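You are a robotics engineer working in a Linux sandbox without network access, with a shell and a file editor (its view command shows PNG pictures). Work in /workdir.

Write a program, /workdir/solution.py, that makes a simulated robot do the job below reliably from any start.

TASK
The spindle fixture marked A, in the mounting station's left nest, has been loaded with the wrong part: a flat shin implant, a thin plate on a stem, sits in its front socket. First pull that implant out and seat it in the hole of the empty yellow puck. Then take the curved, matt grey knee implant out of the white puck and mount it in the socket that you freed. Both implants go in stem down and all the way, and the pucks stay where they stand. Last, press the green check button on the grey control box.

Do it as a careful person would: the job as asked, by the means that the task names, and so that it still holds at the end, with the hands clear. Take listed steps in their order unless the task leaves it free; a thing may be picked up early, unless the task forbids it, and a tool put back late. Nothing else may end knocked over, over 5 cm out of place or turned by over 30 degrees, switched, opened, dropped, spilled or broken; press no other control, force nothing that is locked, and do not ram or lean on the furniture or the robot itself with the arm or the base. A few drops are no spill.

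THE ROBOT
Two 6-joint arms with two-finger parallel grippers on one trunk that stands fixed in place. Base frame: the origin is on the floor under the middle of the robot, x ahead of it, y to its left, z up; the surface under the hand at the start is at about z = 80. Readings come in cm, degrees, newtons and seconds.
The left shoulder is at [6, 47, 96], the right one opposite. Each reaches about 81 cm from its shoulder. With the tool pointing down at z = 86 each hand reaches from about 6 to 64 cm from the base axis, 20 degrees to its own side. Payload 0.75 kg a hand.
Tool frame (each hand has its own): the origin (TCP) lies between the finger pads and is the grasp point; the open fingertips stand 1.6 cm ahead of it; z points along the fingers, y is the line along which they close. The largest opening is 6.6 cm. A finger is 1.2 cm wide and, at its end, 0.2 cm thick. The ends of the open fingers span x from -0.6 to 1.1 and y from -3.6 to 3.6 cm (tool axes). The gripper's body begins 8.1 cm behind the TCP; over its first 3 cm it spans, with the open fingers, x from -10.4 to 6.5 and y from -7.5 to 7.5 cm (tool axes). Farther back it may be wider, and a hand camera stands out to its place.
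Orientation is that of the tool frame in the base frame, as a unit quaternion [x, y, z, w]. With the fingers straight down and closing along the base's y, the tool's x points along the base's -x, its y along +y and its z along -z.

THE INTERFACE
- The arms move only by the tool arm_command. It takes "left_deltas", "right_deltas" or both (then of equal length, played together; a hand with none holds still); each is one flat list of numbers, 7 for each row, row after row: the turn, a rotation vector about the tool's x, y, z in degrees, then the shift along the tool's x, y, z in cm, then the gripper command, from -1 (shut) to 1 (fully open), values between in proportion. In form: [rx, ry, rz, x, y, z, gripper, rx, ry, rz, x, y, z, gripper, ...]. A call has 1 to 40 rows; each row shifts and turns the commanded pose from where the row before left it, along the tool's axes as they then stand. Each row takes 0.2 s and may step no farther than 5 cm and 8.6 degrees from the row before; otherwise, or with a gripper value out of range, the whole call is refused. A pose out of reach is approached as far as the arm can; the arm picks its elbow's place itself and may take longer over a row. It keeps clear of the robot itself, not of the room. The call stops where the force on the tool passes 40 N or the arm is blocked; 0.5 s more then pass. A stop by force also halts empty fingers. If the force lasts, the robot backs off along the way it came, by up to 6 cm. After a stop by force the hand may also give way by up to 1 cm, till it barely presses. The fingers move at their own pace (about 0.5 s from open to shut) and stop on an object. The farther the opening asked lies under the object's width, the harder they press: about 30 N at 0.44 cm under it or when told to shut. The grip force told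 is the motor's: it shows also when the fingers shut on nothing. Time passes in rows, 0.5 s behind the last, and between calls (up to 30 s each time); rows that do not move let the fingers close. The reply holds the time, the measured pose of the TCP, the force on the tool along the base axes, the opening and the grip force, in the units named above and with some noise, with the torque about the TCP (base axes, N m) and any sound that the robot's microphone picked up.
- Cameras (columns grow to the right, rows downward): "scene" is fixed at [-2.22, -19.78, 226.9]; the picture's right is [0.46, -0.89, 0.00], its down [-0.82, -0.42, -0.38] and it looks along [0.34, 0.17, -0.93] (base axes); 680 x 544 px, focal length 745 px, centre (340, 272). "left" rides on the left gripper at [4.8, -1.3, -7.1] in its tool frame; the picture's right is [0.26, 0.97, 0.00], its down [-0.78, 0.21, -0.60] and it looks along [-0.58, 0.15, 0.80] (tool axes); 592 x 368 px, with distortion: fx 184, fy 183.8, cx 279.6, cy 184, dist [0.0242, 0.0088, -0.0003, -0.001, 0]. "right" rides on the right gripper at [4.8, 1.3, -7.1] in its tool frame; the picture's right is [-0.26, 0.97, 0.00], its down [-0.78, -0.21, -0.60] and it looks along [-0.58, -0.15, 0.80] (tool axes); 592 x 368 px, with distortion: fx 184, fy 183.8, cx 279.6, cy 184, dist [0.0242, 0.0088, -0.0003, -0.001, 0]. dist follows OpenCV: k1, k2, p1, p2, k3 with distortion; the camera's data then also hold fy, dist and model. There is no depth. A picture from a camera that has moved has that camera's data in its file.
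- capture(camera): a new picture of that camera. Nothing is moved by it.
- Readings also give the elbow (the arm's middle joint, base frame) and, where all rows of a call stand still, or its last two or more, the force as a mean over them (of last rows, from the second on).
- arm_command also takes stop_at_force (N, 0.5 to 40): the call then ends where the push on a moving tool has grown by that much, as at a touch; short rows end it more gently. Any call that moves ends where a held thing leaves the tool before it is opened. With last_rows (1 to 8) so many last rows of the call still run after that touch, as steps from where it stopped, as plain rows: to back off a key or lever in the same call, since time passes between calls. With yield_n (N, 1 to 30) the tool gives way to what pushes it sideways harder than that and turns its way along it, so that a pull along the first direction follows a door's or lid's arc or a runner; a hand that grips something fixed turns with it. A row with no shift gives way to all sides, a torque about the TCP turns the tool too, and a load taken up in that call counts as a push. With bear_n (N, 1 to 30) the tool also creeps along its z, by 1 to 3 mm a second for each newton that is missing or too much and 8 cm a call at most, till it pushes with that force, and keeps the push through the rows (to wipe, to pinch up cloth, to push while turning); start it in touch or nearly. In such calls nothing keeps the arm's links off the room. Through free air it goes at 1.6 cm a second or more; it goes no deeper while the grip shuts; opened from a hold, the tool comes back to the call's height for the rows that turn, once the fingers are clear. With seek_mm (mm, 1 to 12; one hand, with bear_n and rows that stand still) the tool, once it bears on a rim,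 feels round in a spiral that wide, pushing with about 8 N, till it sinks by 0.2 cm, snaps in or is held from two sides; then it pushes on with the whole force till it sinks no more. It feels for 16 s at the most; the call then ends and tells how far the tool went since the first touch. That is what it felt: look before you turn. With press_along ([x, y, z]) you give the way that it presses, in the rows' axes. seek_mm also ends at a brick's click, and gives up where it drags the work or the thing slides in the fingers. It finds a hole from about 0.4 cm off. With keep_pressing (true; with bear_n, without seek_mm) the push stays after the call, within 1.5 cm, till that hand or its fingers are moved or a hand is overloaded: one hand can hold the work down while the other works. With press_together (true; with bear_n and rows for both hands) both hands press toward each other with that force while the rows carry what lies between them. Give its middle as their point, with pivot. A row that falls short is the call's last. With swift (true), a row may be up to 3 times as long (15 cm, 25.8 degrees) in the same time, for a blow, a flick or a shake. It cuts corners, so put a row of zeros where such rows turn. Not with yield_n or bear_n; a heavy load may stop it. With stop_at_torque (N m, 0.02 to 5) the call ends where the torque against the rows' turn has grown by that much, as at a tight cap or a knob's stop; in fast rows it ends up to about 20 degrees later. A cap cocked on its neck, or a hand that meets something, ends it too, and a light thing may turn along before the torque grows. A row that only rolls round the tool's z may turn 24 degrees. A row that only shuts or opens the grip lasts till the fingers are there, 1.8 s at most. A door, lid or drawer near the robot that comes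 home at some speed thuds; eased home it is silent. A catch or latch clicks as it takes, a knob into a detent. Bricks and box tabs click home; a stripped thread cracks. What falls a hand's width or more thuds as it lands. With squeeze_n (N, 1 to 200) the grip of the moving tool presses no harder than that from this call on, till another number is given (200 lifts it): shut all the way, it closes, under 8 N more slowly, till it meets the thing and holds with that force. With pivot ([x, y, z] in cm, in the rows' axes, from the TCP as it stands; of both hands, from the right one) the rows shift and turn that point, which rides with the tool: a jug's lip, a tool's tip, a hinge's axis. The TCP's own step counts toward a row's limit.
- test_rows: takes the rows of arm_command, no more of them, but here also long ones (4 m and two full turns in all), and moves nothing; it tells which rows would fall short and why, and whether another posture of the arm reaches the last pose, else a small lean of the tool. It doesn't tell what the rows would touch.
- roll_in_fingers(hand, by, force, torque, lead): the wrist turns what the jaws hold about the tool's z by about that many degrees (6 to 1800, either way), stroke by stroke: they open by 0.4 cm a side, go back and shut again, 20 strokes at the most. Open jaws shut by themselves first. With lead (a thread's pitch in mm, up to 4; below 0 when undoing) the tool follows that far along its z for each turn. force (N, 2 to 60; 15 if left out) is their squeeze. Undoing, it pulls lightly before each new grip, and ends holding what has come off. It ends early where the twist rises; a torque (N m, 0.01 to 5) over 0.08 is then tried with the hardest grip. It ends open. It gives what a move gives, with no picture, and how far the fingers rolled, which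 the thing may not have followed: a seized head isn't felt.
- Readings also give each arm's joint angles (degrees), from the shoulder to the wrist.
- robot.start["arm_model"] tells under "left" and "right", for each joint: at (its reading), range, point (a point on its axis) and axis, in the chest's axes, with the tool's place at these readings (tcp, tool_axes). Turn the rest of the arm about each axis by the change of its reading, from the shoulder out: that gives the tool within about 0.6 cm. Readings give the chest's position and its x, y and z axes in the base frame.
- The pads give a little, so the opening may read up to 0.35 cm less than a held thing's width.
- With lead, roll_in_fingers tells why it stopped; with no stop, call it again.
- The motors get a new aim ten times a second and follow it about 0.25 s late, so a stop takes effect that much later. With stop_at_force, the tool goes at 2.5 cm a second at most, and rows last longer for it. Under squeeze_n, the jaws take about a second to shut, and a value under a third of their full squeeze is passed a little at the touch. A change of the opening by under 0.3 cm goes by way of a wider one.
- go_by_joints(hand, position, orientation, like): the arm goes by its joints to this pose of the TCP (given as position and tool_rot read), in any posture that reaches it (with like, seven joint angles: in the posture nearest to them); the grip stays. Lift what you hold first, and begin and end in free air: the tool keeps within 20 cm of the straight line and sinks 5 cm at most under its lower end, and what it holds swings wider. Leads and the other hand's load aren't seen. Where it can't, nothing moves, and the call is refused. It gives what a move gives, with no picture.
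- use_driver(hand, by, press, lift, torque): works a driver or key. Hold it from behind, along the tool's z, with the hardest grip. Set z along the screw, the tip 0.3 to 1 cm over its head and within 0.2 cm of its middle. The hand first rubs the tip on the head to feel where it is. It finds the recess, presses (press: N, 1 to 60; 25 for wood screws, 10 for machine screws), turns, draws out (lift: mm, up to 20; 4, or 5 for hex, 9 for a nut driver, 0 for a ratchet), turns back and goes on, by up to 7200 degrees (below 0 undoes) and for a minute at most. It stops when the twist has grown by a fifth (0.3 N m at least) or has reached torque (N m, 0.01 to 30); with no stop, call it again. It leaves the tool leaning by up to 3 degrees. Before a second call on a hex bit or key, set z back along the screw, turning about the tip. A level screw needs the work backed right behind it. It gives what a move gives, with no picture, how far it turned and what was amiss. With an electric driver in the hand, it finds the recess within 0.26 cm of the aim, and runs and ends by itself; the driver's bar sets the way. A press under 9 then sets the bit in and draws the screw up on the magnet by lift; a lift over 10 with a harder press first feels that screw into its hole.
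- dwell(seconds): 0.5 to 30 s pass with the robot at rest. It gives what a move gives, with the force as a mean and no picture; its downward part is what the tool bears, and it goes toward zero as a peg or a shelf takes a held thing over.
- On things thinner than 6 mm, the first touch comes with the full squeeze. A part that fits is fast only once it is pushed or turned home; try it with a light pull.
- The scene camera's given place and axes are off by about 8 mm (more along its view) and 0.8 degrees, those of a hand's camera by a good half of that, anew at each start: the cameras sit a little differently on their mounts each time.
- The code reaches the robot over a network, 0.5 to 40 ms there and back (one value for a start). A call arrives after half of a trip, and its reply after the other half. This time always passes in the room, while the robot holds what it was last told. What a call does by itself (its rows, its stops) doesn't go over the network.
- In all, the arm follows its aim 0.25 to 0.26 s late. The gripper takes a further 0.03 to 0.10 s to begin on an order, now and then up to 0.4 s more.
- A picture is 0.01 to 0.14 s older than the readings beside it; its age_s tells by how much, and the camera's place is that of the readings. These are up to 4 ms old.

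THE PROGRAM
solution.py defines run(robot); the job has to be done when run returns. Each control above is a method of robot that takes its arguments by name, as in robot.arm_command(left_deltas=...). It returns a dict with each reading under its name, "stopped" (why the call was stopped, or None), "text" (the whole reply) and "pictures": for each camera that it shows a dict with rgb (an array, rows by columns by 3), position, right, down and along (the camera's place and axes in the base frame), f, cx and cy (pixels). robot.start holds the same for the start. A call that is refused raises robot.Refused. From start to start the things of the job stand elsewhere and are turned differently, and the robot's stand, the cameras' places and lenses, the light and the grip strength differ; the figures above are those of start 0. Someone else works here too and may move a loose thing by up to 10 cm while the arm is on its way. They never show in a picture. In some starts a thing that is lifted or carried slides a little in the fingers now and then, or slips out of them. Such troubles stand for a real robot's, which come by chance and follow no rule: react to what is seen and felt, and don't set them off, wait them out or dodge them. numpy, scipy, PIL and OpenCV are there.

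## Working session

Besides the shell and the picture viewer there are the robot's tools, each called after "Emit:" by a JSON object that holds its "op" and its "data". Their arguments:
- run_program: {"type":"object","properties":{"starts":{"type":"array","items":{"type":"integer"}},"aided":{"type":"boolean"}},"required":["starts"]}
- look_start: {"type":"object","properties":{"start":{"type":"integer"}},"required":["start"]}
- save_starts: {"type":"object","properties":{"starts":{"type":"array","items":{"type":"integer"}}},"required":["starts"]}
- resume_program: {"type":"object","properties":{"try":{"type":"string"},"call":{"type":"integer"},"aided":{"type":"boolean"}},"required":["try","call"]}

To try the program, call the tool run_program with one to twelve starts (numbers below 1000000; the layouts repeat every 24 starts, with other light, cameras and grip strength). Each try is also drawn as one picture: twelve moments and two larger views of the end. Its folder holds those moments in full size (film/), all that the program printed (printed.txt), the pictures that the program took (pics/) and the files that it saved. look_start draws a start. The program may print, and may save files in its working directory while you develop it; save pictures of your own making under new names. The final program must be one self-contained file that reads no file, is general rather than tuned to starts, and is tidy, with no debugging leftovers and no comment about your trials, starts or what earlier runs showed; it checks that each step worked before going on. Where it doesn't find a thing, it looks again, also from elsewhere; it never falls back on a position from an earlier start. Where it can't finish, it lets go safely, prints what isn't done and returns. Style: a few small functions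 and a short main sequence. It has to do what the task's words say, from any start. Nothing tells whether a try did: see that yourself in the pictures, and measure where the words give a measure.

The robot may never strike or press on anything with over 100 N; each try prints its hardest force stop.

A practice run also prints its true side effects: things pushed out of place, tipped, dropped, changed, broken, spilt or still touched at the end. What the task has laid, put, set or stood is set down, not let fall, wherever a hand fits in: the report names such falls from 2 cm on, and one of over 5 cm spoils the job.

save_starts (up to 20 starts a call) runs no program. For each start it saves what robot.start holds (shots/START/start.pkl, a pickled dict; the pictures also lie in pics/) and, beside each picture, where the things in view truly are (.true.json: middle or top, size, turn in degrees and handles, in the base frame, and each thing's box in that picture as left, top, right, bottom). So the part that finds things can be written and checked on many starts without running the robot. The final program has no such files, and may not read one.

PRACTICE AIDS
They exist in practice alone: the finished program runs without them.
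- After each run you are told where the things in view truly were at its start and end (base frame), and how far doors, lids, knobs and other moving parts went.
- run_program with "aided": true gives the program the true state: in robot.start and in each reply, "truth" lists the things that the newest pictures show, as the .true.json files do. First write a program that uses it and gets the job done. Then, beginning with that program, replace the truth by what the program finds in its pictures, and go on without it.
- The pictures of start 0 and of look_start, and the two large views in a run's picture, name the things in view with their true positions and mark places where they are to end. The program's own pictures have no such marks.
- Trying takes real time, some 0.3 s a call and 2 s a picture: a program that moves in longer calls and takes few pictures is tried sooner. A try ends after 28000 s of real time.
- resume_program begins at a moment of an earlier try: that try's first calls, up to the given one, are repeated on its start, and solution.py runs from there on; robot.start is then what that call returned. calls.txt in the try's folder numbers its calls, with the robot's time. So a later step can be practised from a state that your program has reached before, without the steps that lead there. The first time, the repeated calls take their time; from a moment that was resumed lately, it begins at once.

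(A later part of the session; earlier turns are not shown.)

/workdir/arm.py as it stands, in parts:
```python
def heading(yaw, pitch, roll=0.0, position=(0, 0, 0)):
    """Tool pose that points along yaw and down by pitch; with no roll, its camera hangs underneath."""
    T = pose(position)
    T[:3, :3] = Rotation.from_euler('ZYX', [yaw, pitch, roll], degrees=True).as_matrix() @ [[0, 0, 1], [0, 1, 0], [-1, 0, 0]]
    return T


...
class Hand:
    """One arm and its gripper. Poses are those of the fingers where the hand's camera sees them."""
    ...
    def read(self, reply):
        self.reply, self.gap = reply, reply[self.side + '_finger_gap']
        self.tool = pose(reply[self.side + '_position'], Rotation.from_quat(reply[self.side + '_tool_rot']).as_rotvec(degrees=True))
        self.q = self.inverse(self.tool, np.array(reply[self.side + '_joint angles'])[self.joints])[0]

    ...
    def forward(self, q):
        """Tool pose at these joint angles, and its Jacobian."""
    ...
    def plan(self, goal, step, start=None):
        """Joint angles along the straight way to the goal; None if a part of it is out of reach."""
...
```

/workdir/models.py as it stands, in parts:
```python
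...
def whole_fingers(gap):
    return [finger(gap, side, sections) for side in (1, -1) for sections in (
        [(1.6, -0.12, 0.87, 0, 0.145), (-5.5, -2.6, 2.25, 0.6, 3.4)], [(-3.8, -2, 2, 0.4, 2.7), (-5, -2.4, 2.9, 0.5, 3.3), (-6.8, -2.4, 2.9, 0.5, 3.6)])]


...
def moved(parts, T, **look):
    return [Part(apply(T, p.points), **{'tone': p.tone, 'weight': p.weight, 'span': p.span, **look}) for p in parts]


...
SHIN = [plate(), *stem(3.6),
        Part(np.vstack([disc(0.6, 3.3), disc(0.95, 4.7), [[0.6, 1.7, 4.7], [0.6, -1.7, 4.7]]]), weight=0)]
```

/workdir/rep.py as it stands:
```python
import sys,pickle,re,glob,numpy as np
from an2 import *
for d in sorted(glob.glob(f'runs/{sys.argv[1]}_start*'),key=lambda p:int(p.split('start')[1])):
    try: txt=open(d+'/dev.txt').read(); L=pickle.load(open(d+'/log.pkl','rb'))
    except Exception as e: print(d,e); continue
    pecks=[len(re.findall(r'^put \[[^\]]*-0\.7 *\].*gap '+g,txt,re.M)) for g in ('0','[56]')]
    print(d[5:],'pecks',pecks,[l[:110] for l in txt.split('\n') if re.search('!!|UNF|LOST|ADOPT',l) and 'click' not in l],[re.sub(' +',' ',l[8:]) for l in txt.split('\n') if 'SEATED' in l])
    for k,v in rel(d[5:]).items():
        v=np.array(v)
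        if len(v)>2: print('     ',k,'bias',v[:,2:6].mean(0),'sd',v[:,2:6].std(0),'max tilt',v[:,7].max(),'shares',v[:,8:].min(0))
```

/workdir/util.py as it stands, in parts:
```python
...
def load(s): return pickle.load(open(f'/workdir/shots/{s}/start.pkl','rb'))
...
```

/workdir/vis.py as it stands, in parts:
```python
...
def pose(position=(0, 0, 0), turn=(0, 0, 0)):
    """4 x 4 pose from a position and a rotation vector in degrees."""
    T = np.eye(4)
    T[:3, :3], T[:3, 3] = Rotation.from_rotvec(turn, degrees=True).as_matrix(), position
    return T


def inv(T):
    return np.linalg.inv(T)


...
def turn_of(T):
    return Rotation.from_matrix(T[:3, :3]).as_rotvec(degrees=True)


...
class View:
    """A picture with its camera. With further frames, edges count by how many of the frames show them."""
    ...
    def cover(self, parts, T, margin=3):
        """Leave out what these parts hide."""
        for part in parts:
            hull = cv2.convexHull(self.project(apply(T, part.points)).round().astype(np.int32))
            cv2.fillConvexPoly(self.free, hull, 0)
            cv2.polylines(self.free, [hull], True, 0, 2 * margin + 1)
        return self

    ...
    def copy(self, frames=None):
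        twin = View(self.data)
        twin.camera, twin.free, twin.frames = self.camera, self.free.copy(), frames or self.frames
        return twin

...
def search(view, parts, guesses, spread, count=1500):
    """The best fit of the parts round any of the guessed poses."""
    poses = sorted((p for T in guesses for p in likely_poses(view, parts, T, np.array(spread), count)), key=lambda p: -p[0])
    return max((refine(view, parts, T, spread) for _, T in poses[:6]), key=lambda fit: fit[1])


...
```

```bash
cd /workdir && head -c 9000 runs/021_start14/dev.txt; echo; cat runs/021_start14/calls.txt | head -20; cat runs/021_start14/printed.txt | head -30
```

```text
spot fixture [ 74.25 -24.5  105.44]
spot yellow [ 41.75 -40.25  84.6 ]
spot white [ 48.82 -16.62  84.95]
spot panel [66.25 29.   87.4 ]
fingers 0.7806430587172977 [ 0.28  0.05 -0.09]
  fit 3 fixture [ 74.78 -23.63 105.54] [-0.1  0.1  0.2] 0.78
  fit 4 fixture [ 74.73 -23.61 105.6 ] [-0. -0.  0.] 0.77
approach 6 # 9 t 17.3 [ 67.  -21.9 107.8] [ 0.06  0.05 -0.17 -0.36  0.24  0.74] F [-17 -11   0] gap 2.6 q [  31   30   82 -124   37   36]
  fit 5 fixture [ 74.76 -23.6  105.6 ] [ 0.1 -0.2 -0.1] 0.76
approach 3.2 # 11 t 19.0 [ 69.7 -21.7 107.7] [-0.03  0.16 -0.16 -0.12  0.13  0.33] F [-21 -10   0] gap 2.6 q [  30   35   74 -121   35   32]
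  fit 6 fixture [ 74.77 -23.63 105.6 ] [ 0.  -0.2 -0. ] 0.76
approach 1.5 # 13 t 20.9 [ 71.5 -21.9 107.9] [ 0.03  0.05 -0.02  0.04 -0.06  0.11] F [-21 -11  -1] gap 2.6 q [  29   38   68 -118   33   29]
  fit 7 fixture [ 74.77 -23.52 105.54] [-0.   0.1  0.2] 0.74
approach 0 # 15 t 22.6 [ 73.  -22.  107.9] [ 0.05 -0.1  -0.08 -0.06 -0.15  0.01] F [-22 -10   0] gap 2.6 q [  28   41   63 -116   31   26]
  fit 8 fixture [ 74.83 -23.56 105.62] [ 0.  -0.4  0. ] 0.75
gripped # 17 t 24.9 [ 73.1 -22.  107.8] [ 0.04 -0.09 -0.03 -0.36  0.27  0.11] F [-18  -8   0] gap 0.53 q [  28   41   63 -115   31   25]
held at grasp [-0.11 -0.03 -0.02  0.27  0.11  0.36]
    slip [-0.14  0.04  0.05 -0.14  1.07 -0.06] 0.75
  fit 8 shin [ 74.7  -23.65 102.88] [-0.5  1.3  0.1] 0.75
    slip [-0.15  0.04  0.06  0.08  1.1  -0.13] 0.72
  fit 9 shin [ 74.74 -23.58 103.78] [-0.4  1.8  0. ] 0.72
lift # 19 t 27.6 [ 73.1 -21.9 108.7] [ 0.1   0.07 -0.6  -0.09  0.45  0.04] F [-3 -1 -9] gap 0.53 q [  28   41   61 -110   30   20]
    slip [-0.15  0.07  0.02 -0.02  1.1  -0.07] 0.8
  fit 10 shin [ 74.77 -23.48 105.8 ] [-0.4  1.6  0.3] 0.8
lift # 21 t 29.5 [ 73.2 -21.8 110.7] [ 0.11  0.14 -0.55 -0.07  0.23  0.22] F [ -2   0 -10] gap 0.53 q [  28   40   59 -105   29   14]
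    slip [-0.09  0.11  0.05  0.51  0.84  0.14] 0.72
  fit 11 shin [ 74.77 -23.42 107.55] [-0.2  1.7  0.8] 0.72
lift # 23 t 31.2 [ 73.1 -21.8 112.5] [ 0.06  0.17 -0.32 -0.31  0.55  0.53] F [-2  0 -9] gap 0.53 q [  28   39   56 -100   29    8]
yaw -30 12.754442557490455 True
  fit 12 yellow [ 42.25 -39.83  84.69] [-0.1 -0.3 -0.2] 0.9
  fit 13 yellow [ 42.16 -39.82  84.62] [-0.2 -0.1  0.2] 0.91
MEASURE [-0.28 -0.02  0.09 -0.12 -0.45  0.21] 0.4 0.74
  fit 13 shin [ 35.28 -39.76  90.31] [  8.8  31.3 -29.1] 0.74
  fit 14 yellow [ 42.14 -39.81  84.68] [-0.2 -0.1 -1.7] 0.84
    slip [-0.15 -0.01  0.06  0.59  1.03 -0.29] 0.76
  fit 14 shin [ 41.66 -40.03  89.72] [  0.1   4.7 -31.2] 0.76
put [0 0 5] off [-0.26 -0.47  0.11] [-1.1  4.5  0.5] # 31 t 45.7 [ 41.2 -37.9  94.7]  F [-8 -8  6] gap 0.53 q [  47   16  139 -101   83   63]
  fit 15 yellow [ 42.15 -39.78  84.67] [-0.2 -0.1 -2.1] 0.87
    slip [-0.03 -0.   -0.    0.36 -0.42 -0.3 ] 0.72
  fit 15 shin [ 42.34 -39.8   87.05] [  0.8   2.  -31.6] 0.72
put [0.  0.  2.5] off [ 0.2   0.06 -0.05] [0.3 2.1 0.4] # 33 t 48.1 [ 41.7 -37.7  92.1]  F [-8 -8  7] gap 0.53 q [  47   23  137 -102   85   69]
  fit 16 yellow [ 42.14 -39.78  84.67] [-0.2 -0.1 -2.3] 0.85
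    slip [-0.04 -0.02  0.    0.18 -0.34 -0.43] 0.74
  fit 16 shin [ 42.17 -39.74  85.87] [  0.5   3.1 -31.9] 0.74
put [0.  0.  1.3] off [ 0.02  0.03 -0.03] [-0.4  3.1  0.3] # 35 t 49.8 [ 41.6 -37.6  90.9]  F [-6 -9  6] gap 0.53 q [  47   25  137 -101   85   70]
  fit 17 yellow [ 42.18 -39.74  84.71] [-0.3 -0.2 -2.5] 0.86
    slip [-0.02  0.01 -0.01  0.44 -0.4  -0.38] 0.76
  fit 17 shin [ 42.3  -39.54  85.22] [  1.2   3.2 -32.1] 0.76
put [0.  0.  0.5] off [0.03 0.21 0.12] [0.2 3.4 0.4] # 37 t 51.4 [ 41.7 -37.5  90.3]  F [-6 -5  4] gap 0.53 q [  47   27  136 -101   85   71]
  fit 18 yellow [ 42.13 -39.77  84.67] [-0.2 -0.1 -2.9] 0.86
    slip [-0.1   0.02  0.05  0.52  1.04 -0.02] 0.71
  fit 18 shin [ 42.1  -39.69  85.16] [  1.    4.7 -32.4] 0.71
put [0.  0.  0.5] off [-0.05  0.04  0.06] [-0.3  4.7  0.5] # 39 t 52.9 [ 41.6 -37.6  90.2]  F [-2 -1  4] gap 0.53 q [  47   27  136 -101   85   71]
  fit 19 yellow [ 42.19 -39.76  84.73] [-0.2 -0.3 -2.8] 0.83
    slip [-0.09 -0.05  0.05 -0.08  0.19 -0.28] 0.72
  fit 19 shin [ 42.2  -39.81  84.55] [  0.2   1.8 -33.1] 0.72
put [ 0.   0.  -0.7] off [ 0.07 -0.04  0.65] [-0.4  1.8 -0.3] # 41 t 54.8 [ 41.6 -37.6  89.5]  F [-6 -5 12] gap 0.53 q [  47   30  135 -101   87   73]
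  fit 20 yellow [ 42.2  -39.74  84.76] [-0.3 -0.3 -2.6] 0.89
    slip [-0.06 -0.03 -0.01  0.09 -0.14 -0.39] 0.77
  fit 20 shin [ 42.22 -39.5   86.08] [  1.8   2.8 -32.7] 0.77
put [-0.1  0.   1.3] off [0.05 0.2  0.17] [ 0.9  3.2 -0.1] # 43 t 57.0 [ 41.6 -37.5  91.2]  F [  6   7 -11] gap 0.53 q [  47   25  136 -100   85   70]
  fit 21 yellow [ 42.18 -39.77  84.7 ] [-0.1  0.1 -1.7] 0.85
    slip [-0.03 -0.    0.01  0.26 -0.27 -0.24] 0.76
  fit 21 shin [ 42.01 -39.8   85.19] [  1.2   3.  -32.8] 0.76
put [-0.1  0.   0.5] off [-0.03 -0.13 -0.03] [ 0.3  3.2 -1.2] # 45 t 59.2 [ 41.5 -37.7  90.2]  F [2 0 3] gap 0.53 q [  47   27  136 -100   85   71]
  fit 22 yellow [ 42.19 -39.76  84.68] [-0.1 -0.2 -0.6] 0.86
    slip [-0.05 -0.03 -0.01  0.38  0.08 -0.38] 0.71
  fit 22 shin [ 42.11 -39.58  85.37] [  1.4   3.6 -32.1] 0.71
put [-0.1  0.   0.5] off [-0.03  0.12  0.29] [ 0.4  3.8 -1.5] # 47 t 61.3 [ 41.6 -37.5  90.4]  F [  5   8 -13] gap 0.53 q [  47   26  137 -101   85   71]
  fit 23 yellow [ 42.18 -39.82  84.61] [-0.2 -0.1 -1.1] 0.82
    slip [-0.12 -0.08  0.01  0.04  0.67 -0.3 ] 0.74
  fit 23 shin [ 42.16 -39.76  84.49] [ -0.5   3.2 -30.2] 0.74
put [-0.1  0.  -0.7] off [0.07 0.03 0.65] [-1.3  2.9  0.9] # 49 t 63.8 [ 41.6 -37.5  89.5]  F [ 1  7 13] gap 0.54 q [  47   29  137 -104   86   74]
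  fit 24 yellow [ 42.14 -39.78  84.65] [-0.2  0.2 -0.3] 0.86
    slip [-0.22 -0.06  0.01 -0.03  1.8  -0.29] 0.71
  fit 24 shin [ 42.18 -39.89  85.96] [  0.7   4.1 -30.8] 0.71
put [0.1 0.  1.3] off [-0.03 -0.1  -0.02] [-0.4  4.1 -0.5] # 51 t 65.9 [ 41.7 -37.8  91. ]  F [  6   7 -12] gap 0.53 q [  46   25  138 -103   85   72]
  fit 25 yellow [ 42.17 -39.74  84.69] [-0.2 -0.3 -0.2] 0.84
    slip [-0.05 -0.01  0.    0.47 -0.22 -0.39] 0.72
  fit 25 shin [ 42.28 -39.96  84.77] [  1.2   2.4 -30.4] 0.72
put [0.1 0.  0.5] off [ 0.14 -0.13 -0.28] [ 0.5  2.5 -0.2] # 53 t 67.8 [ 41.6 -37.9  89.8]  F [1 0 5] gap 0.53 q [  46   28  138 -104   86   74]
  fit 26 yellow [ 42.18 -39.77  84.7 ] [-0.3 -0.1 -0.6] 0.84
    slip [-0.05 -0.05 -0.01  0.24 -0.12 -0.27] 0.71
  fit 26 shin [ 42.34 -39.77  85.28] [  1.3   2.9 -30.1] 0.71
put [0.1 0.  0.5] off [0.06 0.06 0.17] [0.5 3.1 0.5] # 55 t 69.6 [ 41.7 -37.7  90.3]  F [  5   3 -13] gap 0.53 q [  46   26  138 -104   85   73]
  fit 27 yellow [ 42.16 -39.81  84.61] [-0.2  0.2 -0.1] 0.83
    slip [-0.13 -0.16  0.07 -0.89  0.72 -0.33] 0.72
  fit 27 shin [ 42.22 -39.97  84.57] [ -1.4   3.  -30.4] 0.72
put [ 0.1  0.  -0.7] off [ 0.03 -0.14  0.64] [-2.1  2.5 -0.3] # 57 t 71.7 [ 41.6 -37.7  89.5]  F [-9 -6 15] gap 0.55 q [  47   29  137 -104   86   74]
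  fit 28 yellow [ 42.21 -39.79  84.76] [-0.2 -0.3 -0.1] 0.84
    slip [-0.18 -0.02  0.04  0.25  1.3  -0.22] 0.71
  fit 28 shin [ 42.14 -39.76  86.61] [  1.6   4.5 -29.9] 0.71
put [0 0 2] off [-0.03 -0.02 -0.01] [0.4 4.7 0.2] # 59 t 73.9 [ 41.6 -37.8  91.6]  F [  6   7 -12] gap 0.56 q [  46   23  139 -104   84   71]
  fit 29 yellow [ 42.15 -39.77  84.68] [-0.2  0.  -0.4] 0.87
    slip [-0.22 -0.04  0.02  0.53  1.34 -0.41] 0.68
  fit 29 shin [ 42.06 -39.85  89.59] [  1.3   3.9 -30.1] 0.68
put [0 0 5] off [-0.02 -0.16 -0.04] [0.3 4.  0.2] # 61 t 75.7 [ 41.5 -37.8  94.6]  F [ 5  4 -8] gap 0.56 q [  47   17  139 -103   83   65]
  fit 30 yellow [ 42.21 -39.83  84.65] [-0.5 -0.3 -1.9] 0.9
  fit 31 yellow [ 42.19 -39.88  84.71] [-0.3 -0.1 -1.8] 0.91
MEASURE [-0.19  0.    0.   -0.02 -0.64  0.22] 0.33 0.77
  fit 31 shin [ 34.53 -40.09  90.06] [  8.   31.3 -29.4] 0.77
  fit 32 yellow [ 42.21 -39.76  84.65] [-0.2  0.2 -3.1] 0.85
    slip [-0.09  0.04  0.04  0.73  0.91 -0.09] 0.72
  fit 32 shin [ 41.82 -40.1   89.47] [ -0.1   4.9 -32.6] 0.72
put [0 0 5] off [-0.15 -0.54 -0.2 ] [-1.5  4.6  0.4] # 67 t 85.1 [ 41.5 -37.9  94.5]  F [-8 -7  4] gap 0.56 q [ 47  18 137 -99  83  61]
  fit 33 yellow [ 42.09 -39.8   84.6 ] [-0.1  0.1 -2. ] 0.9
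    slip [ 0.04 -0.    0.04  0.24 -0.51 -0.02] 0.75
  fit 33 shin [ 42.21 -39.94  86.99] [  0.2   2.3 -33.5] 0.75
put [0.  0.  2.5] off [ 0.17 -0.08 -0.13] [-0.4  2.2 -1.5] # 69 t 87.2 [ 41.7 -37.7  92. ]  F [-8 -8  6] gap 0.56 q [ 47  24 136 -99  85  67]
  fit 34 yellow [ 42.14 -39.76  84.6 ] [-0.   0.4 -3.1] 0.86
    slip [-0.1   0.05  0.04  0.95  0.88 -0.29] 0.71
  fit 34 shin [ 42.08 -39.68  86.06] [  1.3   4.5 -32.5] 0.71
put [0.  0.  1.3] off [-0.14 -0.    0.03] [-0.1  4.7  0.6] # 71 t 89.1 [ 41.7 -37.6  91.1]  F [3 4 3] gap 0.56 q [  47   25  136 -100   84   69]
  fit 35 yellow [ 42.17 -39.74  84.67] [-0.2 -0.1 -2.1] 0.85
    slip [ 0.02  0.01  0.02  0.35 -0.21 -0.04] 0.72
  fit 35 shin [ 42.33 -39.64  84.93] [  0.9   2.8 -32.6] 0.72
put [0.  0.  0.5] off [ 0.11  0.16 -0.15] [ 0.1  2.9 -0.6] # 73 t 91.0 [ 41.8 -37.5  90. 
1 0.1 s capture
2 4.9 s capture
3 5.5 s capture
4 8.8 s arm_command
5 12.8 s arm_command
6 12.8 s capture
7 15.6 s arm_command
8 17.3 s arm_command
9 17.4 s capture
10 19.0 s arm_command
11 19.0 s capture
12 20.9 s arm_command
13 20.9 s capture
14 22.6 s arm_command
15 22.6 s capture
16 24.9 s arm_command
17 24.9 s capture
18 27.6 s arm_command
19 27.6 s capture
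20 29.5 s arm_command
```

```bash
cd /workdir && grep -l "seek_mm" runs/*/solution.py *.py 2>/dev/null; grep -n "seek_mm\|bear_n" runs/*/solution.py | cut -c1-220 | head -20; ls runs
```

```text
runs/015_start5/solution.py
runs/016_start5/solution.py
runs/015_start5/solution.py:613:        r=hand.robot.arm_command(**hand.rows([hand.aim]*3),bear_n=6,seek_mm=12,press_along=[float(v) for v in -hand.pose[2,:3]])
runs/016_start5/solution.py:622:        r=hand.robot.arm_command(**hand.rows([hand.aim]*3),bear_n=6,seek_mm=12,press_along=[float(v) for v in -hand.pose[2,:3]])
002_start1
004_start0
005_start0
006_start0
006_start1
007_start0
008_start1
009_start1
010_start0
011_start0
012_start1
013_start1
014_start1
014_start2
014_start3
014_start4
015_start5
016_start5
017_start10
017_start11
017_start3
017_start5
017_start6
017_start7
017_start8
017_start9
018_start10
018_start7
018_start8
019_start10
019_start7
019_start8
020_start8
021_start12
021_start13
021_start14
021_start15
021_start16
021_start17
021_start18
021_start19
022_start12
022_start18
```

```bash
cd /workdir && sed -n 600,635p runs/016_start5/solution.py; grep -n "!!\|seek\|SEEK" runs/015_start5/dev.txt runs/016_start5/dev.txt | cut -c1-400; cat runs/016_start5/printed.txt | head
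```

```text
def observe(hand, implant, holder, spread=NEAR):
    view = holder.track(hand, (NEAR, FAR) if spread is NEAR else (FAR,), implant)
    return implant.sight(hand, view.cover(MOUTH, holder.pose))


def put(hand, implant, holder, yaw, lead_in, depth):
    def go(place, spread=NEAR):
        nonlocal tip
        hand.move(holder.pose @ pose(turn=[0, 0, yaw]) @ pose(place) @ inv(tip) @ hand.pose, 1 if place[2] > 1 else 0.5, touching=place[2] < 0)
        tip = observe(hand, implant, holder, spread)
        off = inv(holder.pose @ pose(turn=[0, 0, yaw]) @ pose(place)) @ tip
        state(hand,f'put {np.round(place,2)} off {off[:3,3]} {turn_of(off).round(1)}')
        return off[:3, 3]
    tip = hand.pose @ implant.held
    go(lead_in[0], FAR)
    for place in lead_in[1:]:
        go(place)
    for k,(x, y) in enumerate(((0.35, 0), (0, 0.35), (-0.35, 0), (0, -0.35), (0.6,0), (0, 0))):
        go([x, y, 1.3])
        go([x, y, 0.4])
        q0=hand.q; p0=hand.pose
        r=hand.robot.arm_command(**hand.rows([hand.aim]*3),bear_n=6,seek_mm=12,press_along=[float(v) for v in -hand.pose[2,:3]])
        hand.read(r); say('SEEK',difference(p0,hand.pose))
        tip = observe(hand, implant, holder); state(hand,f'put after seek {(inv(holder.pose @ pose(turn=[0, 0, yaw]))@tip)[:3,3]}')
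        say('put truth',[(t['name'][:9],t.get('centre',t.get('top')),t.get('tilt')) for t in LOG[-1]['truth'] if 'implant' in t['name'] or 'socket' in t['name']])
        hand.aim=hand.q.copy()
        if k<5:
            hand.move(pose([0,0,1.5])@hand.pose,0.5,touching=True,stop_at_force=0.5); state(hand,'put resync')
            tip = observe(hand, implant, holder)
    hand.grip(min(implant.gap + 1.4, 6.6))
    hand.move(pose(-6 * unit(hand.pose[:3, 2] * [1, 1, 0])) @ hand.pose, 1)
    for k in range(2):
        if k: hand.move(holder.pose @ heading(yaw, 35, -60 * (implant.gap < 5)) @ pose([0, 0, -12]), 2)
        implant.held = inv(hand.pose) @ holder.pose @ pose([0, 0, -DEPTH], [0, 0, yaw])
        view = holder.track(hand, (FAR,), implant)
runs/016_start5/dev.txt:45:   !! 35 arm_command ['the right tool went since the first touch: [-0.52, -0.15, -0.44]', 'stopped in row 3 (right hand): it sank and bears again, or is held from two sides; the commanded pose is now the measured one']
runs/016_start5/dev.txt:46:SEEK [-0.52 -0.17 -0.99  0.71 -1.78  1.63]
runs/016_start5/dev.txt:50:put after seek [ 0.12 -0.19 -0.33] # 36 t 58.7 [ 37.6 -28.4  89.3]  F [ 0 -1  3] gap 0.56 q [ 63  31 130 -93  88  71]
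runs/016_start5/dev.txt:52:   !! 37 arm_command ["stopped in row 1 (right hand): the force on the tool changed by as much as was asked; the commanded pose now lies on the row's line, as far along as the tool got"]
runs/016_start5/dev.txt:65:   !! 43 arm_command ['the right tool went since the first touch: [-0.96, -1.08, -2.58]', 'stopped in row 3 (right hand): it sank and bears again, or is held from two sides; the commanded pose is now the measured one']
runs/016_start5/dev.txt:66:SEEK [-0.88 -1.   -2.88  1.65  1.8   0.09]
runs/016_start5/dev.txt:70:put after seek [ 0.73 -1.79 -2.66] # 44 t 82.6 [ 36.9 -28.8  86.9]  F [1 1 2] gap 0.45 q [ 64  34 128 -89  86  69]
runs/016_start5/dev.txt:72:   !! 45 arm_command ["stopped in row 1 (right hand): the force on the tool changed by as much as was asked; the commanded pose now lies on the row's line, as far along as the tool got"]
UNFINISHED the shin slipped out of the fingers
```

```bash
cd /workdir && cat > sev.py <<'EOF'
from dbg import *
import time
S=pickle.load(open('mine/sseq.pkl','rb'))
PIN=pose([-0.6,1.3,4.965])
def measure(v,nom,parts,spread,count=4000):
    SP=moved(parts,inv(PIN))
    T,sh=search(v,SP,[nom@PIN@pose([dx,dy,0]) for dx,dy in ((0,0),(0.8,0))],spread,count)
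    return T@inv(PIN),sh
if __name__=='__main__':
 for spread in ([0.4,0.5,0.04,0.5,0.5,6],[0.4,0.5,0.1,1,1,6]):
  print(spread)
  for i,s in enumerate(S):
    out=[]
    for sel in ([0,1,2],[1,2,3],[2,3,4],slice(5,8),slice(7,10)):
        pics=[s['pics'][k] for k in sel] if isinstance(sel,list) else s['pics'][sel]
        if not pics: continue
        v=View(pics[0]); v.camera=s['camera']; v.cover(whole_fingers(s['gap']),np.eye(4)); v=v.copy([q['rgb'].astype(np.float32) for q in pics])
        t=time.time(); T,sh=measure(v,s['nom'],SHIN,spread); D=inv(s['H'])@T
        out.append(f"{D[0,3]:+.2f} {D[1,3]:+.2f} {D[2,3]:+.2f} {turn_of(D)[2]:+4.1f} {sh*100:.0f}")
    N=inv(s['nom'])@s['H']
    print(f'{i:2}',N[:3,3],turn_of(N).round(0),'|'.join(out))
  print(time.time()-t)
EOF
python sev.py
```

```text
[0.4, 0.5, 0.04, 0.5, 0.5, 6]
 0 [-0.03 -0.06  0.02] [0. 0. 0.] +0.04 +0.04 +0.06 +2.4 66|+0.06 +0.05 +0.03 -5.5 64|+0.11 +0.05 +0.04 +1.2 63|-0.06 +0.00 +0.05 +7.1 59|+0.00 +0.02 +0.02 -0.6 47
 1 [ 0.63  0.04 -0.11] [ 1. -0.  4.] +0.03 +0.04 -0.01 +4.0 67|+0.03 +0.03 -0.00 +3.9 68|+0.04 +0.02 +0.01 +2.2 68|+0.03 +0.03 -0.01 +2.4 68|+0.07 +0.03 -0.01 -2.1 70
 2 [ 1.01  0.16 -0.13] [ 1. -0. 10.] +0.04 +0.03 +0.01 -2.4 70|+0.06 +0.04 -0.01 -4.9 69|+0.05 +0.04 -0.01 -5.4 67|+0.00 -0.02 +0.02 -2.2 66|+0.03 -0.00 +0.00 -1.7 79
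 3 [-0.15  0.09  0.05] [-1.  0. -1.] +0.12 +0.16 +0.02 -5.0 74|+0.12 +0.15 +0.02 -3.9 74|+0.12 +0.14 +0.03 -0.5 73|+0.10 +0.09 +0.02 +1.4 80|+0.02 +0.07 +0.04 +1.5 76
 4 [ 0.3  -0.01  0.07] [0. 0. 3.] +0.16 +0.01 -0.00 -5.1 77|+0.17 +0.02 -0.00 -9.9 75|+0.17 +0.02 -0.01 -12.6 71|+0.18 -0.03 -0.01 -10.6 69|+0.04 -0.07 +0.01 +1.1 66
 5 [-0.07 -0.07  0.04] [-1.  0. -0.] +0.07 +0.04 +0.02 -1.4 75|+0.03 +0.03 +0.04 +1.6 77|+0.04 +0.03 +0.02 +0.2 76|-0.04 +0.00 -0.00 +0.2 66|+0.16 -0.94 +0.01 -6.1 33
 6 [-0.18 -0.2   0.13] [-1.  0. -0.] +0.06 +0.12 -0.06 -0.2 77|+0.07 +0.13 -0.06 -0.9 77|+0.08 +0.14 -0.06 -1.8 75|+0.07 +0.11 -0.07 -2.3 73|+0.02 -0.01 -0.04 +2.7 76
 7 [-0.17 -0.09 -0.02] [-1.  1. -0.] +0.11 +0.06 +0.03 -6.0 64|+0.09 +0.07 +0.04 -5.2 62|+0.02 +0.06 +0.07 +0.6 61|+0.03 +0.02 +0.06 +2.8 65|+0.03 +0.04 +0.06 -2.4 62
 8 [-0.1  -0.01  0.09] [ 1. -0.  0.] +0.08 +0.02 -0.01 -3.6 74|+0.13 +0.04 -0.03 -6.7 74|+0.08 +0.02 +0.00 +0.7 73|-0.10 -0.04 -0.03 +3.9 64|+0.16 -0.91 -0.03 +9.1 34
 9 [-0.05 -0.12 -0.05] [-1.  0. -1.] +0.06 +0.15 +0.02 -1.4 72|+0.08 +0.14 +0.03 -1.7 69|+0.09 +0.12 +0.03 -1.7 66|-0.03 +0.11 +0.05 +7.7 57|+0.29 -0.72 +0.03 +0.2 39
10 [ 0.32 -0.06  0.05] [-1. -0.  2.] +0.00 +0.03 +0.02 +3.5 77|+0.04 +0.05 +0.01 -2.5 72|+0.10 +0.08 -0.02 -7.0 67|-0.00 +0.06 -0.02 -4.7 66|-0.13 -0.02 -0.05 +2.4 48
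11 [-0.15 -0.01 -0.06] [ 0.  0. -0.] +0.03 +0.05 +0.03 -0.0 71|+0.04 +0.05 +0.02 +1.9 73|+0.03 +0.05 +0.03 +1.1 75|+0.01 +0.05 +0.04 -0.5 79|+0.17 +0.10 +0.09 +1.4 61
0.42253923416137695
[0.4, 0.5, 0.1, 1, 1, 6]
 0 [-0.03 -0.06  0.02] [0. 0. 0.] +0.10 +0.06 +0.03 -1.7 69|+0.15 +0.06 +0.02 +5.3 66|+0.15 +0.05 +0.03 +5.0 65|-0.02 +0.03 +0.05 +1.6 59|+0.13 +0.11 +0.07 -5.5 45
 1 [ 0.63  0.04 -0.11] [ 1. -0.  4.] +0.05 +0.03 +0.02 +4.6 69|+0.05 +0.05 -0.00 -0.1 68|+0.03 +0.00 +0.03 +5.5 68|+0.04 +0.03 -0.01 +2.4 68|+0.06 +0.01 -0.00 -1.8 70
 2 [ 1.01  0.16 -0.13] [ 1. -0. 10.] +0.02 +0.03 +0.03 -0.3 70|+0.02 +0.03 +0.00 -1.1 70|+0.04 +0.04 -0.02 -6.2 69|+0.01 -0.01 -0.01 -6.2 68|+0.03 -0.00 -0.01 -6.5 80
 3 [-0.15  0.09  0.05] [-1.  0. -1.] +0.09 +0.15 +0.03 +1.3 74|+0.11 +0.15 +0.03 +0.1 76|+0.11 +0.14 +0.03 +2.2 75|+0.09 +0.09 +0.01 +2.0 82|+0.09 +0.10 +0.01 -4.4 77
 4 [ 0.3  -0.01  0.07] [0. 0. 3.] +0.15 +0.02 -0.01 -6.9 78|+0.18 +0.03 -0.02 -10.2 77|+0.21 +0.02 -0.03 -10.4 74|+0.19 -0.03 -0.02 -10.1 75|+0.08 -0.02 +0.03 -8.6 69
 5 [-0.07 -0.07  0.04] [-1.  0. -0.] +0.10 +0.05 -0.00 -6.0 76|+0.07 +0.04 +0.01 +0.3 78|+0.06 +0.04 +0.01 +0.2 76|-0.00 +0.02 +0.02 +1.3 66|+0.79 -0.90 +0.14 +1.0 38
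 6 [-0.18 -0.2   0.13] [-1.  0. -0.] +0.06 +0.13 -0.06 +0.2 77|+0.10 +0.13 -0.08 -1.5 78|+0.07 +0.14 -0.06 -0.6 76|+0.10 +0.03 -0.08 -0.2 66|+0.06 +0.01 -0.07 -0.4 76
 7 [-0.17 -0.09 -0.02] [-1.  1. -0.] +0.11 +0.07 +0.03 -5.6 65|+0.09 +0.08 +0.03 -4.0 65|+0.03 +0.07 +0.06 -2.8 60|+0.08 +0.01 +0.04 -0.3 63|+0.05 +0.04 +0.04 -2.9 63
 8 [-0.1  -0.01  0.09] [ 1. -0.  0.] +0.06 +0.03 -0.00 -1.3 76|+0.03 +0.02 +0.01 +3.3 76|+0.10 +0.04 -0.02 -1.8 73|-0.01 +0.00 -0.00 +1.6 63|+1.96 -0.56 -0.20 +8.7 44
 9 [-0.05 -0.12 -0.05] [-1.  0. -1.] +0.07 +0.18 +0.00 -4.2 76|+0.11 +0.19 -0.00 -7.8 70|+0.10 +0.14 +0.00 +2.7 68|+0.29 +0.25 +0.04 -5.7 59|+2.04 -0.48 -0.14 +7.2 43
10 [ 0.32 -0.06  0.05] [-1. -0.  2.] +0.07 +0.05 -0.02 -3.3 76|+0.07 +0.05 -0.02 -2.2 71|+0.04 +0.07 +0.00 -2.4 66|+0.00 +0.05 -0.02 -3.6 66|-0.03 +0.03 -0.03 -2.8 46
11 [-0.15 -0.01 -0.06] [ 0.  0. -0.] +0.06 +0.05 +0.00 +4.9 74|+0.05 +0.07 +0.01 -6.2 73|+0.06 +0.05 -0.00 +5.4 75|+0.03 +0.05 +0.01 +3.0 77|+0.28 +0.12 +0.11 +2.2 61
0.418184757232666
```

```bash
cd /workdir && grep -n -B2 -A3 "!!" runs/021_start18/dev.txt | grep -v "fit\|slip" | cut -c1-330 | head -40; python rep.py 021 | grep pecks | cut -c1-250
```

```text
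203-put [-0.1  0.   1.3] off [-0.03 -0.12  0.15] [ 0.4  1.8 -0.7] # 130 t 170.9 [ 67.7 -15.1 112.5]  F [-28 -22 -14] gap 5.64 q [ 36  41  38 -44  48  50]
204:   !! 131 arm_command ['stopped in row 5 (right hand): the force on the tool passed its limit at 40 N (the readings are from after the stop); the commanded pose is now the measured one']
--
216-put [0.1 0.  1.3] off [-0.48 -0.19  1.35] [1.7 2.7 0.1] # 136 t 177.8 [ 67.5 -15.4 113.7]  F [-24 -18 -12] gap 5.64 q [ 36  40  39 -45  47  51]
217:   !! 137 arm_command ['stopped in row 4 (right hand): the force on the tool passed its limit at 40 N (the readings are from after the stop); the commanded pose is now the measured one']
--
237-put [0 0 2] off [-0.3 -0.1  0.4] [ 1.5  2.6 -1.4] # 146 t 189.2 [ 67.5 -15.2 113.5]  F [-29 -22 -15] gap 5.64 q [ 37  42  35 -43  51  49]
238:   !! 147 arm_command ['stopped in row 5 (right hand): the force on the tool passed its limit at 40 N (the readings are from after the stop); the commanded pose is now the measured one']
242-put [-8.   0.   2.5] off [ 7.1  -0.06 -0.89] [ 1.   3.  -1.9] # 148 t 191.3 [ 67.  -15.1 112.7]  F [-28 -21 -15] gap 5.64 q [ 37  40  39 -45  50  51]
243:   !! 149 arm_command ['stopped in row 5 (right hand): the force on the tool passed its limit at 40 N (the readings are from after the stop); the commanded pose is now the measured one']
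244-MEASURE [-0.13 -0.03  0.13  0.53 -0.02  0.84] 0 0.63
--
362-press 0.8 # 220 t 286.0 [61.4 41.  89.8] [ 0.04  0.12  0.03 -0.13  0.52  0.3 ] F [2 0 6] gap 0.01 q [ 8 27 89 -4 36 14]
363:   !! 221 arm_command ['heard: click']
364-press -1.5 # 221 t 288.1 [61.6 41.  88.7] [ 0.22  0.12  1.27 -0.14 -1.52  0.1 ] F [ 0  1 15] gap 0.01 q [ 8 27 91 -5 31 14]
366-press 3 # 223 t 289.9 [61.4 41.  91.8] [ 0.01  0.03 -0.13  0.39 -0.39  0.08] F [ 0  0 -9] gap 0.01 q [ 8 25 88 -4 38 13]
021_start12 pecks [1, 12] ['UNFINISHED the knee does not go into the fixture'] ['[ -0.05 0.01 -2.6 -0.21 0.88 -31.81]']
021_start13 pecks [7, 4] ['UNFINISHED the fixture is not to be seen'] ['[ 0.05 -0.01 -2.63 -0.19 1.01 -23. ]']
021_start14 pecks [6, 2] ["   !! 155 arm_command ['heard: thud']"] ['[ 0.01 0.03 -2.64 -0.27 1.11 -39.77]', '[ 0.04 0.03 -3.42 0.74 -0.47 4.1 ]']
021_start15 pecks [3, 9] [] ['[ 0.05 0.07 -2.61 -0.48 0.83 -31. ]', '[ 0.01 -0.07 -2.57 0.62 -0.94 0.44]']
021_start16 pecks [1, 1] [] ['[ 0.01 0.06 -2.62 -0.34 1.05 -17.21]', '[ 0.09 -0.03 -2.62 -0.38 0.48 -1.51]']
021_start17 pecks [12, 7] [] ['[ 0.03 0.04 -2.65 -0.05 1.13 -35.61]', '[ 0.05 0.05 -2.57 0.34 0.82 -0.34]']
021_start18 pecks [2, 10] ["   !! 131 arm_command ['stopped in row 5 (right hand): the force on the tool passed its limit at 40 N (the rea", "   !! 137 arm_command ['stopped in row 4 (right hand): the force on the tool passed its limit at 40 N (the r
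021_start19 pecks [1, 12] ['UNFINISHED the knee does not go into the fixture'] ['[ 0.08 0.02 -1.18 1.04 0.81 -19.92]']
```

```bash
cd /workdir && cat > ik2.py <<'EOF'
from dbg import *
exec(open('arm.py').read())
class R: start=load(0)
h=Hand(R,'right')
G=pose([0,0,4.9])@heading(0,20)@pose([0.2,0,-2.0])
def reach(goals,q):
    for g in goals:
        p=h.plan(g,3,q)
        if p is None: return None
        q=p[-1]
    return q
for s in ((69.5,-19),(69.5,-14),(69.5,-24),(74.5,-24),(74.5,-19),(74.5,-14)):
    print(s)
    for yaw in (0,10,20,30):
        out=[]
        for rot in (0,-10):
          for z in (2.3,):
            g=pose([*s,105.6+z],[0,0,yaw])@pose(turn=[0,rot,0])@G
            q=reach([pose([-15,0,5])@g,g],h.q)
            if q is None: out.append('--'); continue
            J=h.forward(q)[1]; F=np.linalg.solve(J.T*1.0,np.array([1,1.5,1,.3,.3,.3]))
            out.append(f'{q.round().astype(int)} {np.abs(np.linalg.inv(J.T)[:3]@np.diag([1,2,1.5,.3,.3,.3])).sum(1).round(1)}')
        print('  ',yaw,out)
print(h.limits)
for p in ((44,-11),(44,-6),(49,-16),(40,-30),(45,-30)):
  for yaw in (0,20):
    g=pose([*p,92],[0,0,yaw])@G; g2=pose(g[:3,3])@heading(yaw,78)
    print(p,yaw,reach([g],h.q),reach([g,g2],h.q))
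EOF
python ik2.py
```

```text
(69.5, -19)
   0 ['[ 33  33  53 -52  41  57] [12.8  8.5  5.5]', '[ 34  29  67 -81  34  85] [10.5  7.7  4.6]']
   10 ['[ 30  28  60 -41  29  44] [12.   7.1  5. ]', '[ 30  25  73 -83  20  86] [10.7  7.   5.8]']
   20 ['[ 25  27  63 -15  21  15] [11.7  7.3  4.2]', '[ 26  23  76 -82   6  83] [15.7  7.6 13.5]']
   30 ['[ 21  27  63  23  22 -24] [11.   6.8  4.6]', '[ 21  24  76 -96  -9  95] [13.1  6.7  9.4]']
(69.5, -14)
   0 ['[ 38  42  36 -50  49  53] [19.3 14.9  9.1]', '[ 39  36  54 -75  40  78] [12.1 10.1  4.5]']
   10 ['[ 34  36  48 -42  36  45] [14.4  9.6  6.3]', '[ 35  31  63 -76  26  79] [11.4  8.4  5.2]']
   20 ['[ 30  33  54 -23  26  24] [13.4  8.4  5.3]', '[ 31  28  68 -69  11  71] [13.3  7.6  7.9]']
   30 ['[26 32 55  8 24 -9] [12.5  8.3  4.7]', '[  26   28   69 -134   -5  133] [13.5 13.4 11.7]']
(69.5, -24)
   0 ['[ 28  26  64 -53  34  58] [11.1  6.4  4.7]', '[ 29  23  76 -86  29  91] [9.8 6.4 4.8]']
   10 ['[ 24  23  69 -37  23  39] [11.1  6.2  5. ]', '[ 25  20  81 -92  15  95] [10.6  6.2  6.9]']
   20 ['[20 22 70  0 17  0] [10.5  6.7  3.4]', '--']
   30 ['[ 16  23  69  37  23 -40] [10.7  5.6  5. ]', '[ 15  20  80  92  15 -95] [11.   4.2  6.8]']
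(74.5, -24)
   0 ['[ 26  39  43 -41  38  44] [17.5  8.6  7.2]', '[ 27  33  60 -73  27  76] [12.8  7.1  5.1]']
   10 ['[ 22  35  50 -24  28  26] [15.2  7.3  5.8]', '[ 22  30  65 -67  13  68] [14.   5.8  7.2]']
   20 ['[18 34 51  4 25 -5] [13.9  6.8  4.9]', '[ 18  29  66  24   5 -25] [12.4 12.4  8.3]']
   30 ['[ 14  36  48  31  31 -33] [15.7  5.9  6.2]', '[ 13  31  64  70  17 -73] [13.6  5.3  6.3]']
(74.5, -19)
   0 ['[ 30  51  20 -39  49  39] [56.1 33.  26.6]', '[ 31  40  48 -68  34  70] [15.4  9.8  5.5]']
   10 ['[ 27  42  37 -28  35  29] [21.1 10.8  8.8]', '[ 27  35  56 -63  19  64] [14.6  7.7  6. ]']
   20 ['[23 40 41 -6 29  6] [18.   9.2  6.7]', '[ 23  33  59 -23   8  23] [15.9  8.7  6.3]']
   30 ['[ 19  40  40  19  32 -20] [19.2  8.6  7.7]', '[ 19  34  58  54  14 -55] [15.   7.8  6.9]']
(74.5, -14)
   0 ['--', '[ 36  52  25 -59  42  58] [35.4 25.5 14.2]']
   10 ['--', '[ 32  43  42 -56  26  57] [18.4 11.5  6.9]']
   20 ['[ 28  52  18 -11  41  11] [70.9 37.2 32.9]', '[ 28  39  49 -34  14  34] [17.5  8.5  6.5]']
   30 ['[24 51 20  9 40 -9] [58.6 27.9 26.3]', '[ 24  39  49  27  13 -28] [15.7 10.3  6.2]']
[[-175. -104.    2. -175. -105. -175.]
 [ 175.   70.  178.  175.  126.  175.]]
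(44, -11) 0 [ 64.35  19.98 106.66 -87.83  57.93 121.38] [48.45 25.53 71.28 -9.23 75.37 50.13]
(44, -11) 20 [  57.34   11.67  119.94 -112.84   38.17  132.78] [46.42 22.83 75.58 -5.6  70.92 27.71]
(44, -6) 0 [ 67.14  27.06  94.62 -83.42  60.61 115.82] [52.11 34.61 56.08 -9.51 82.   52.79]
(44, -6) 20 [  61.34   18.06  109.84 -104.71   39.9   125.62] [50.33 31.09 62.1  -6.18 76.52 31.19]
(49, -16) 0 [ 54.29  17.35 110.98 -95.35  49.99 123.73] [40.03 25.73 70.95 -7.96 74.24 41.54]
(49, -16) 20 [  45.45   10.5   121.72 -128.1    30.84  141.61] [37.81 23.57 74.41 -3.85 70.65 18.67]
(40, -30) 0 [  51.98   -8.44  146.44 -105.19   50.06  136.54] [ 31.35  -3.41 111.57  -7.03  61.76  34.08]
(40, -30) 20 [  34.27  -16.06  153.85 -152.49   30.05  160.67] [ 27.81  -4.7  113.03  -1.87  59.83   8.54]
(45, -30) 0 [  42.9    -2.68  139.82 -113.01   43.99  138.17] [ 27.32   4.43 102.02  -6.13  63.01  29.55]
(45, -30) 20 [  26.88   -7.85  145.8  -166.36   28.45  170.28] [ 24.14   3.4  103.34  -0.98  61.33   4.48]
```

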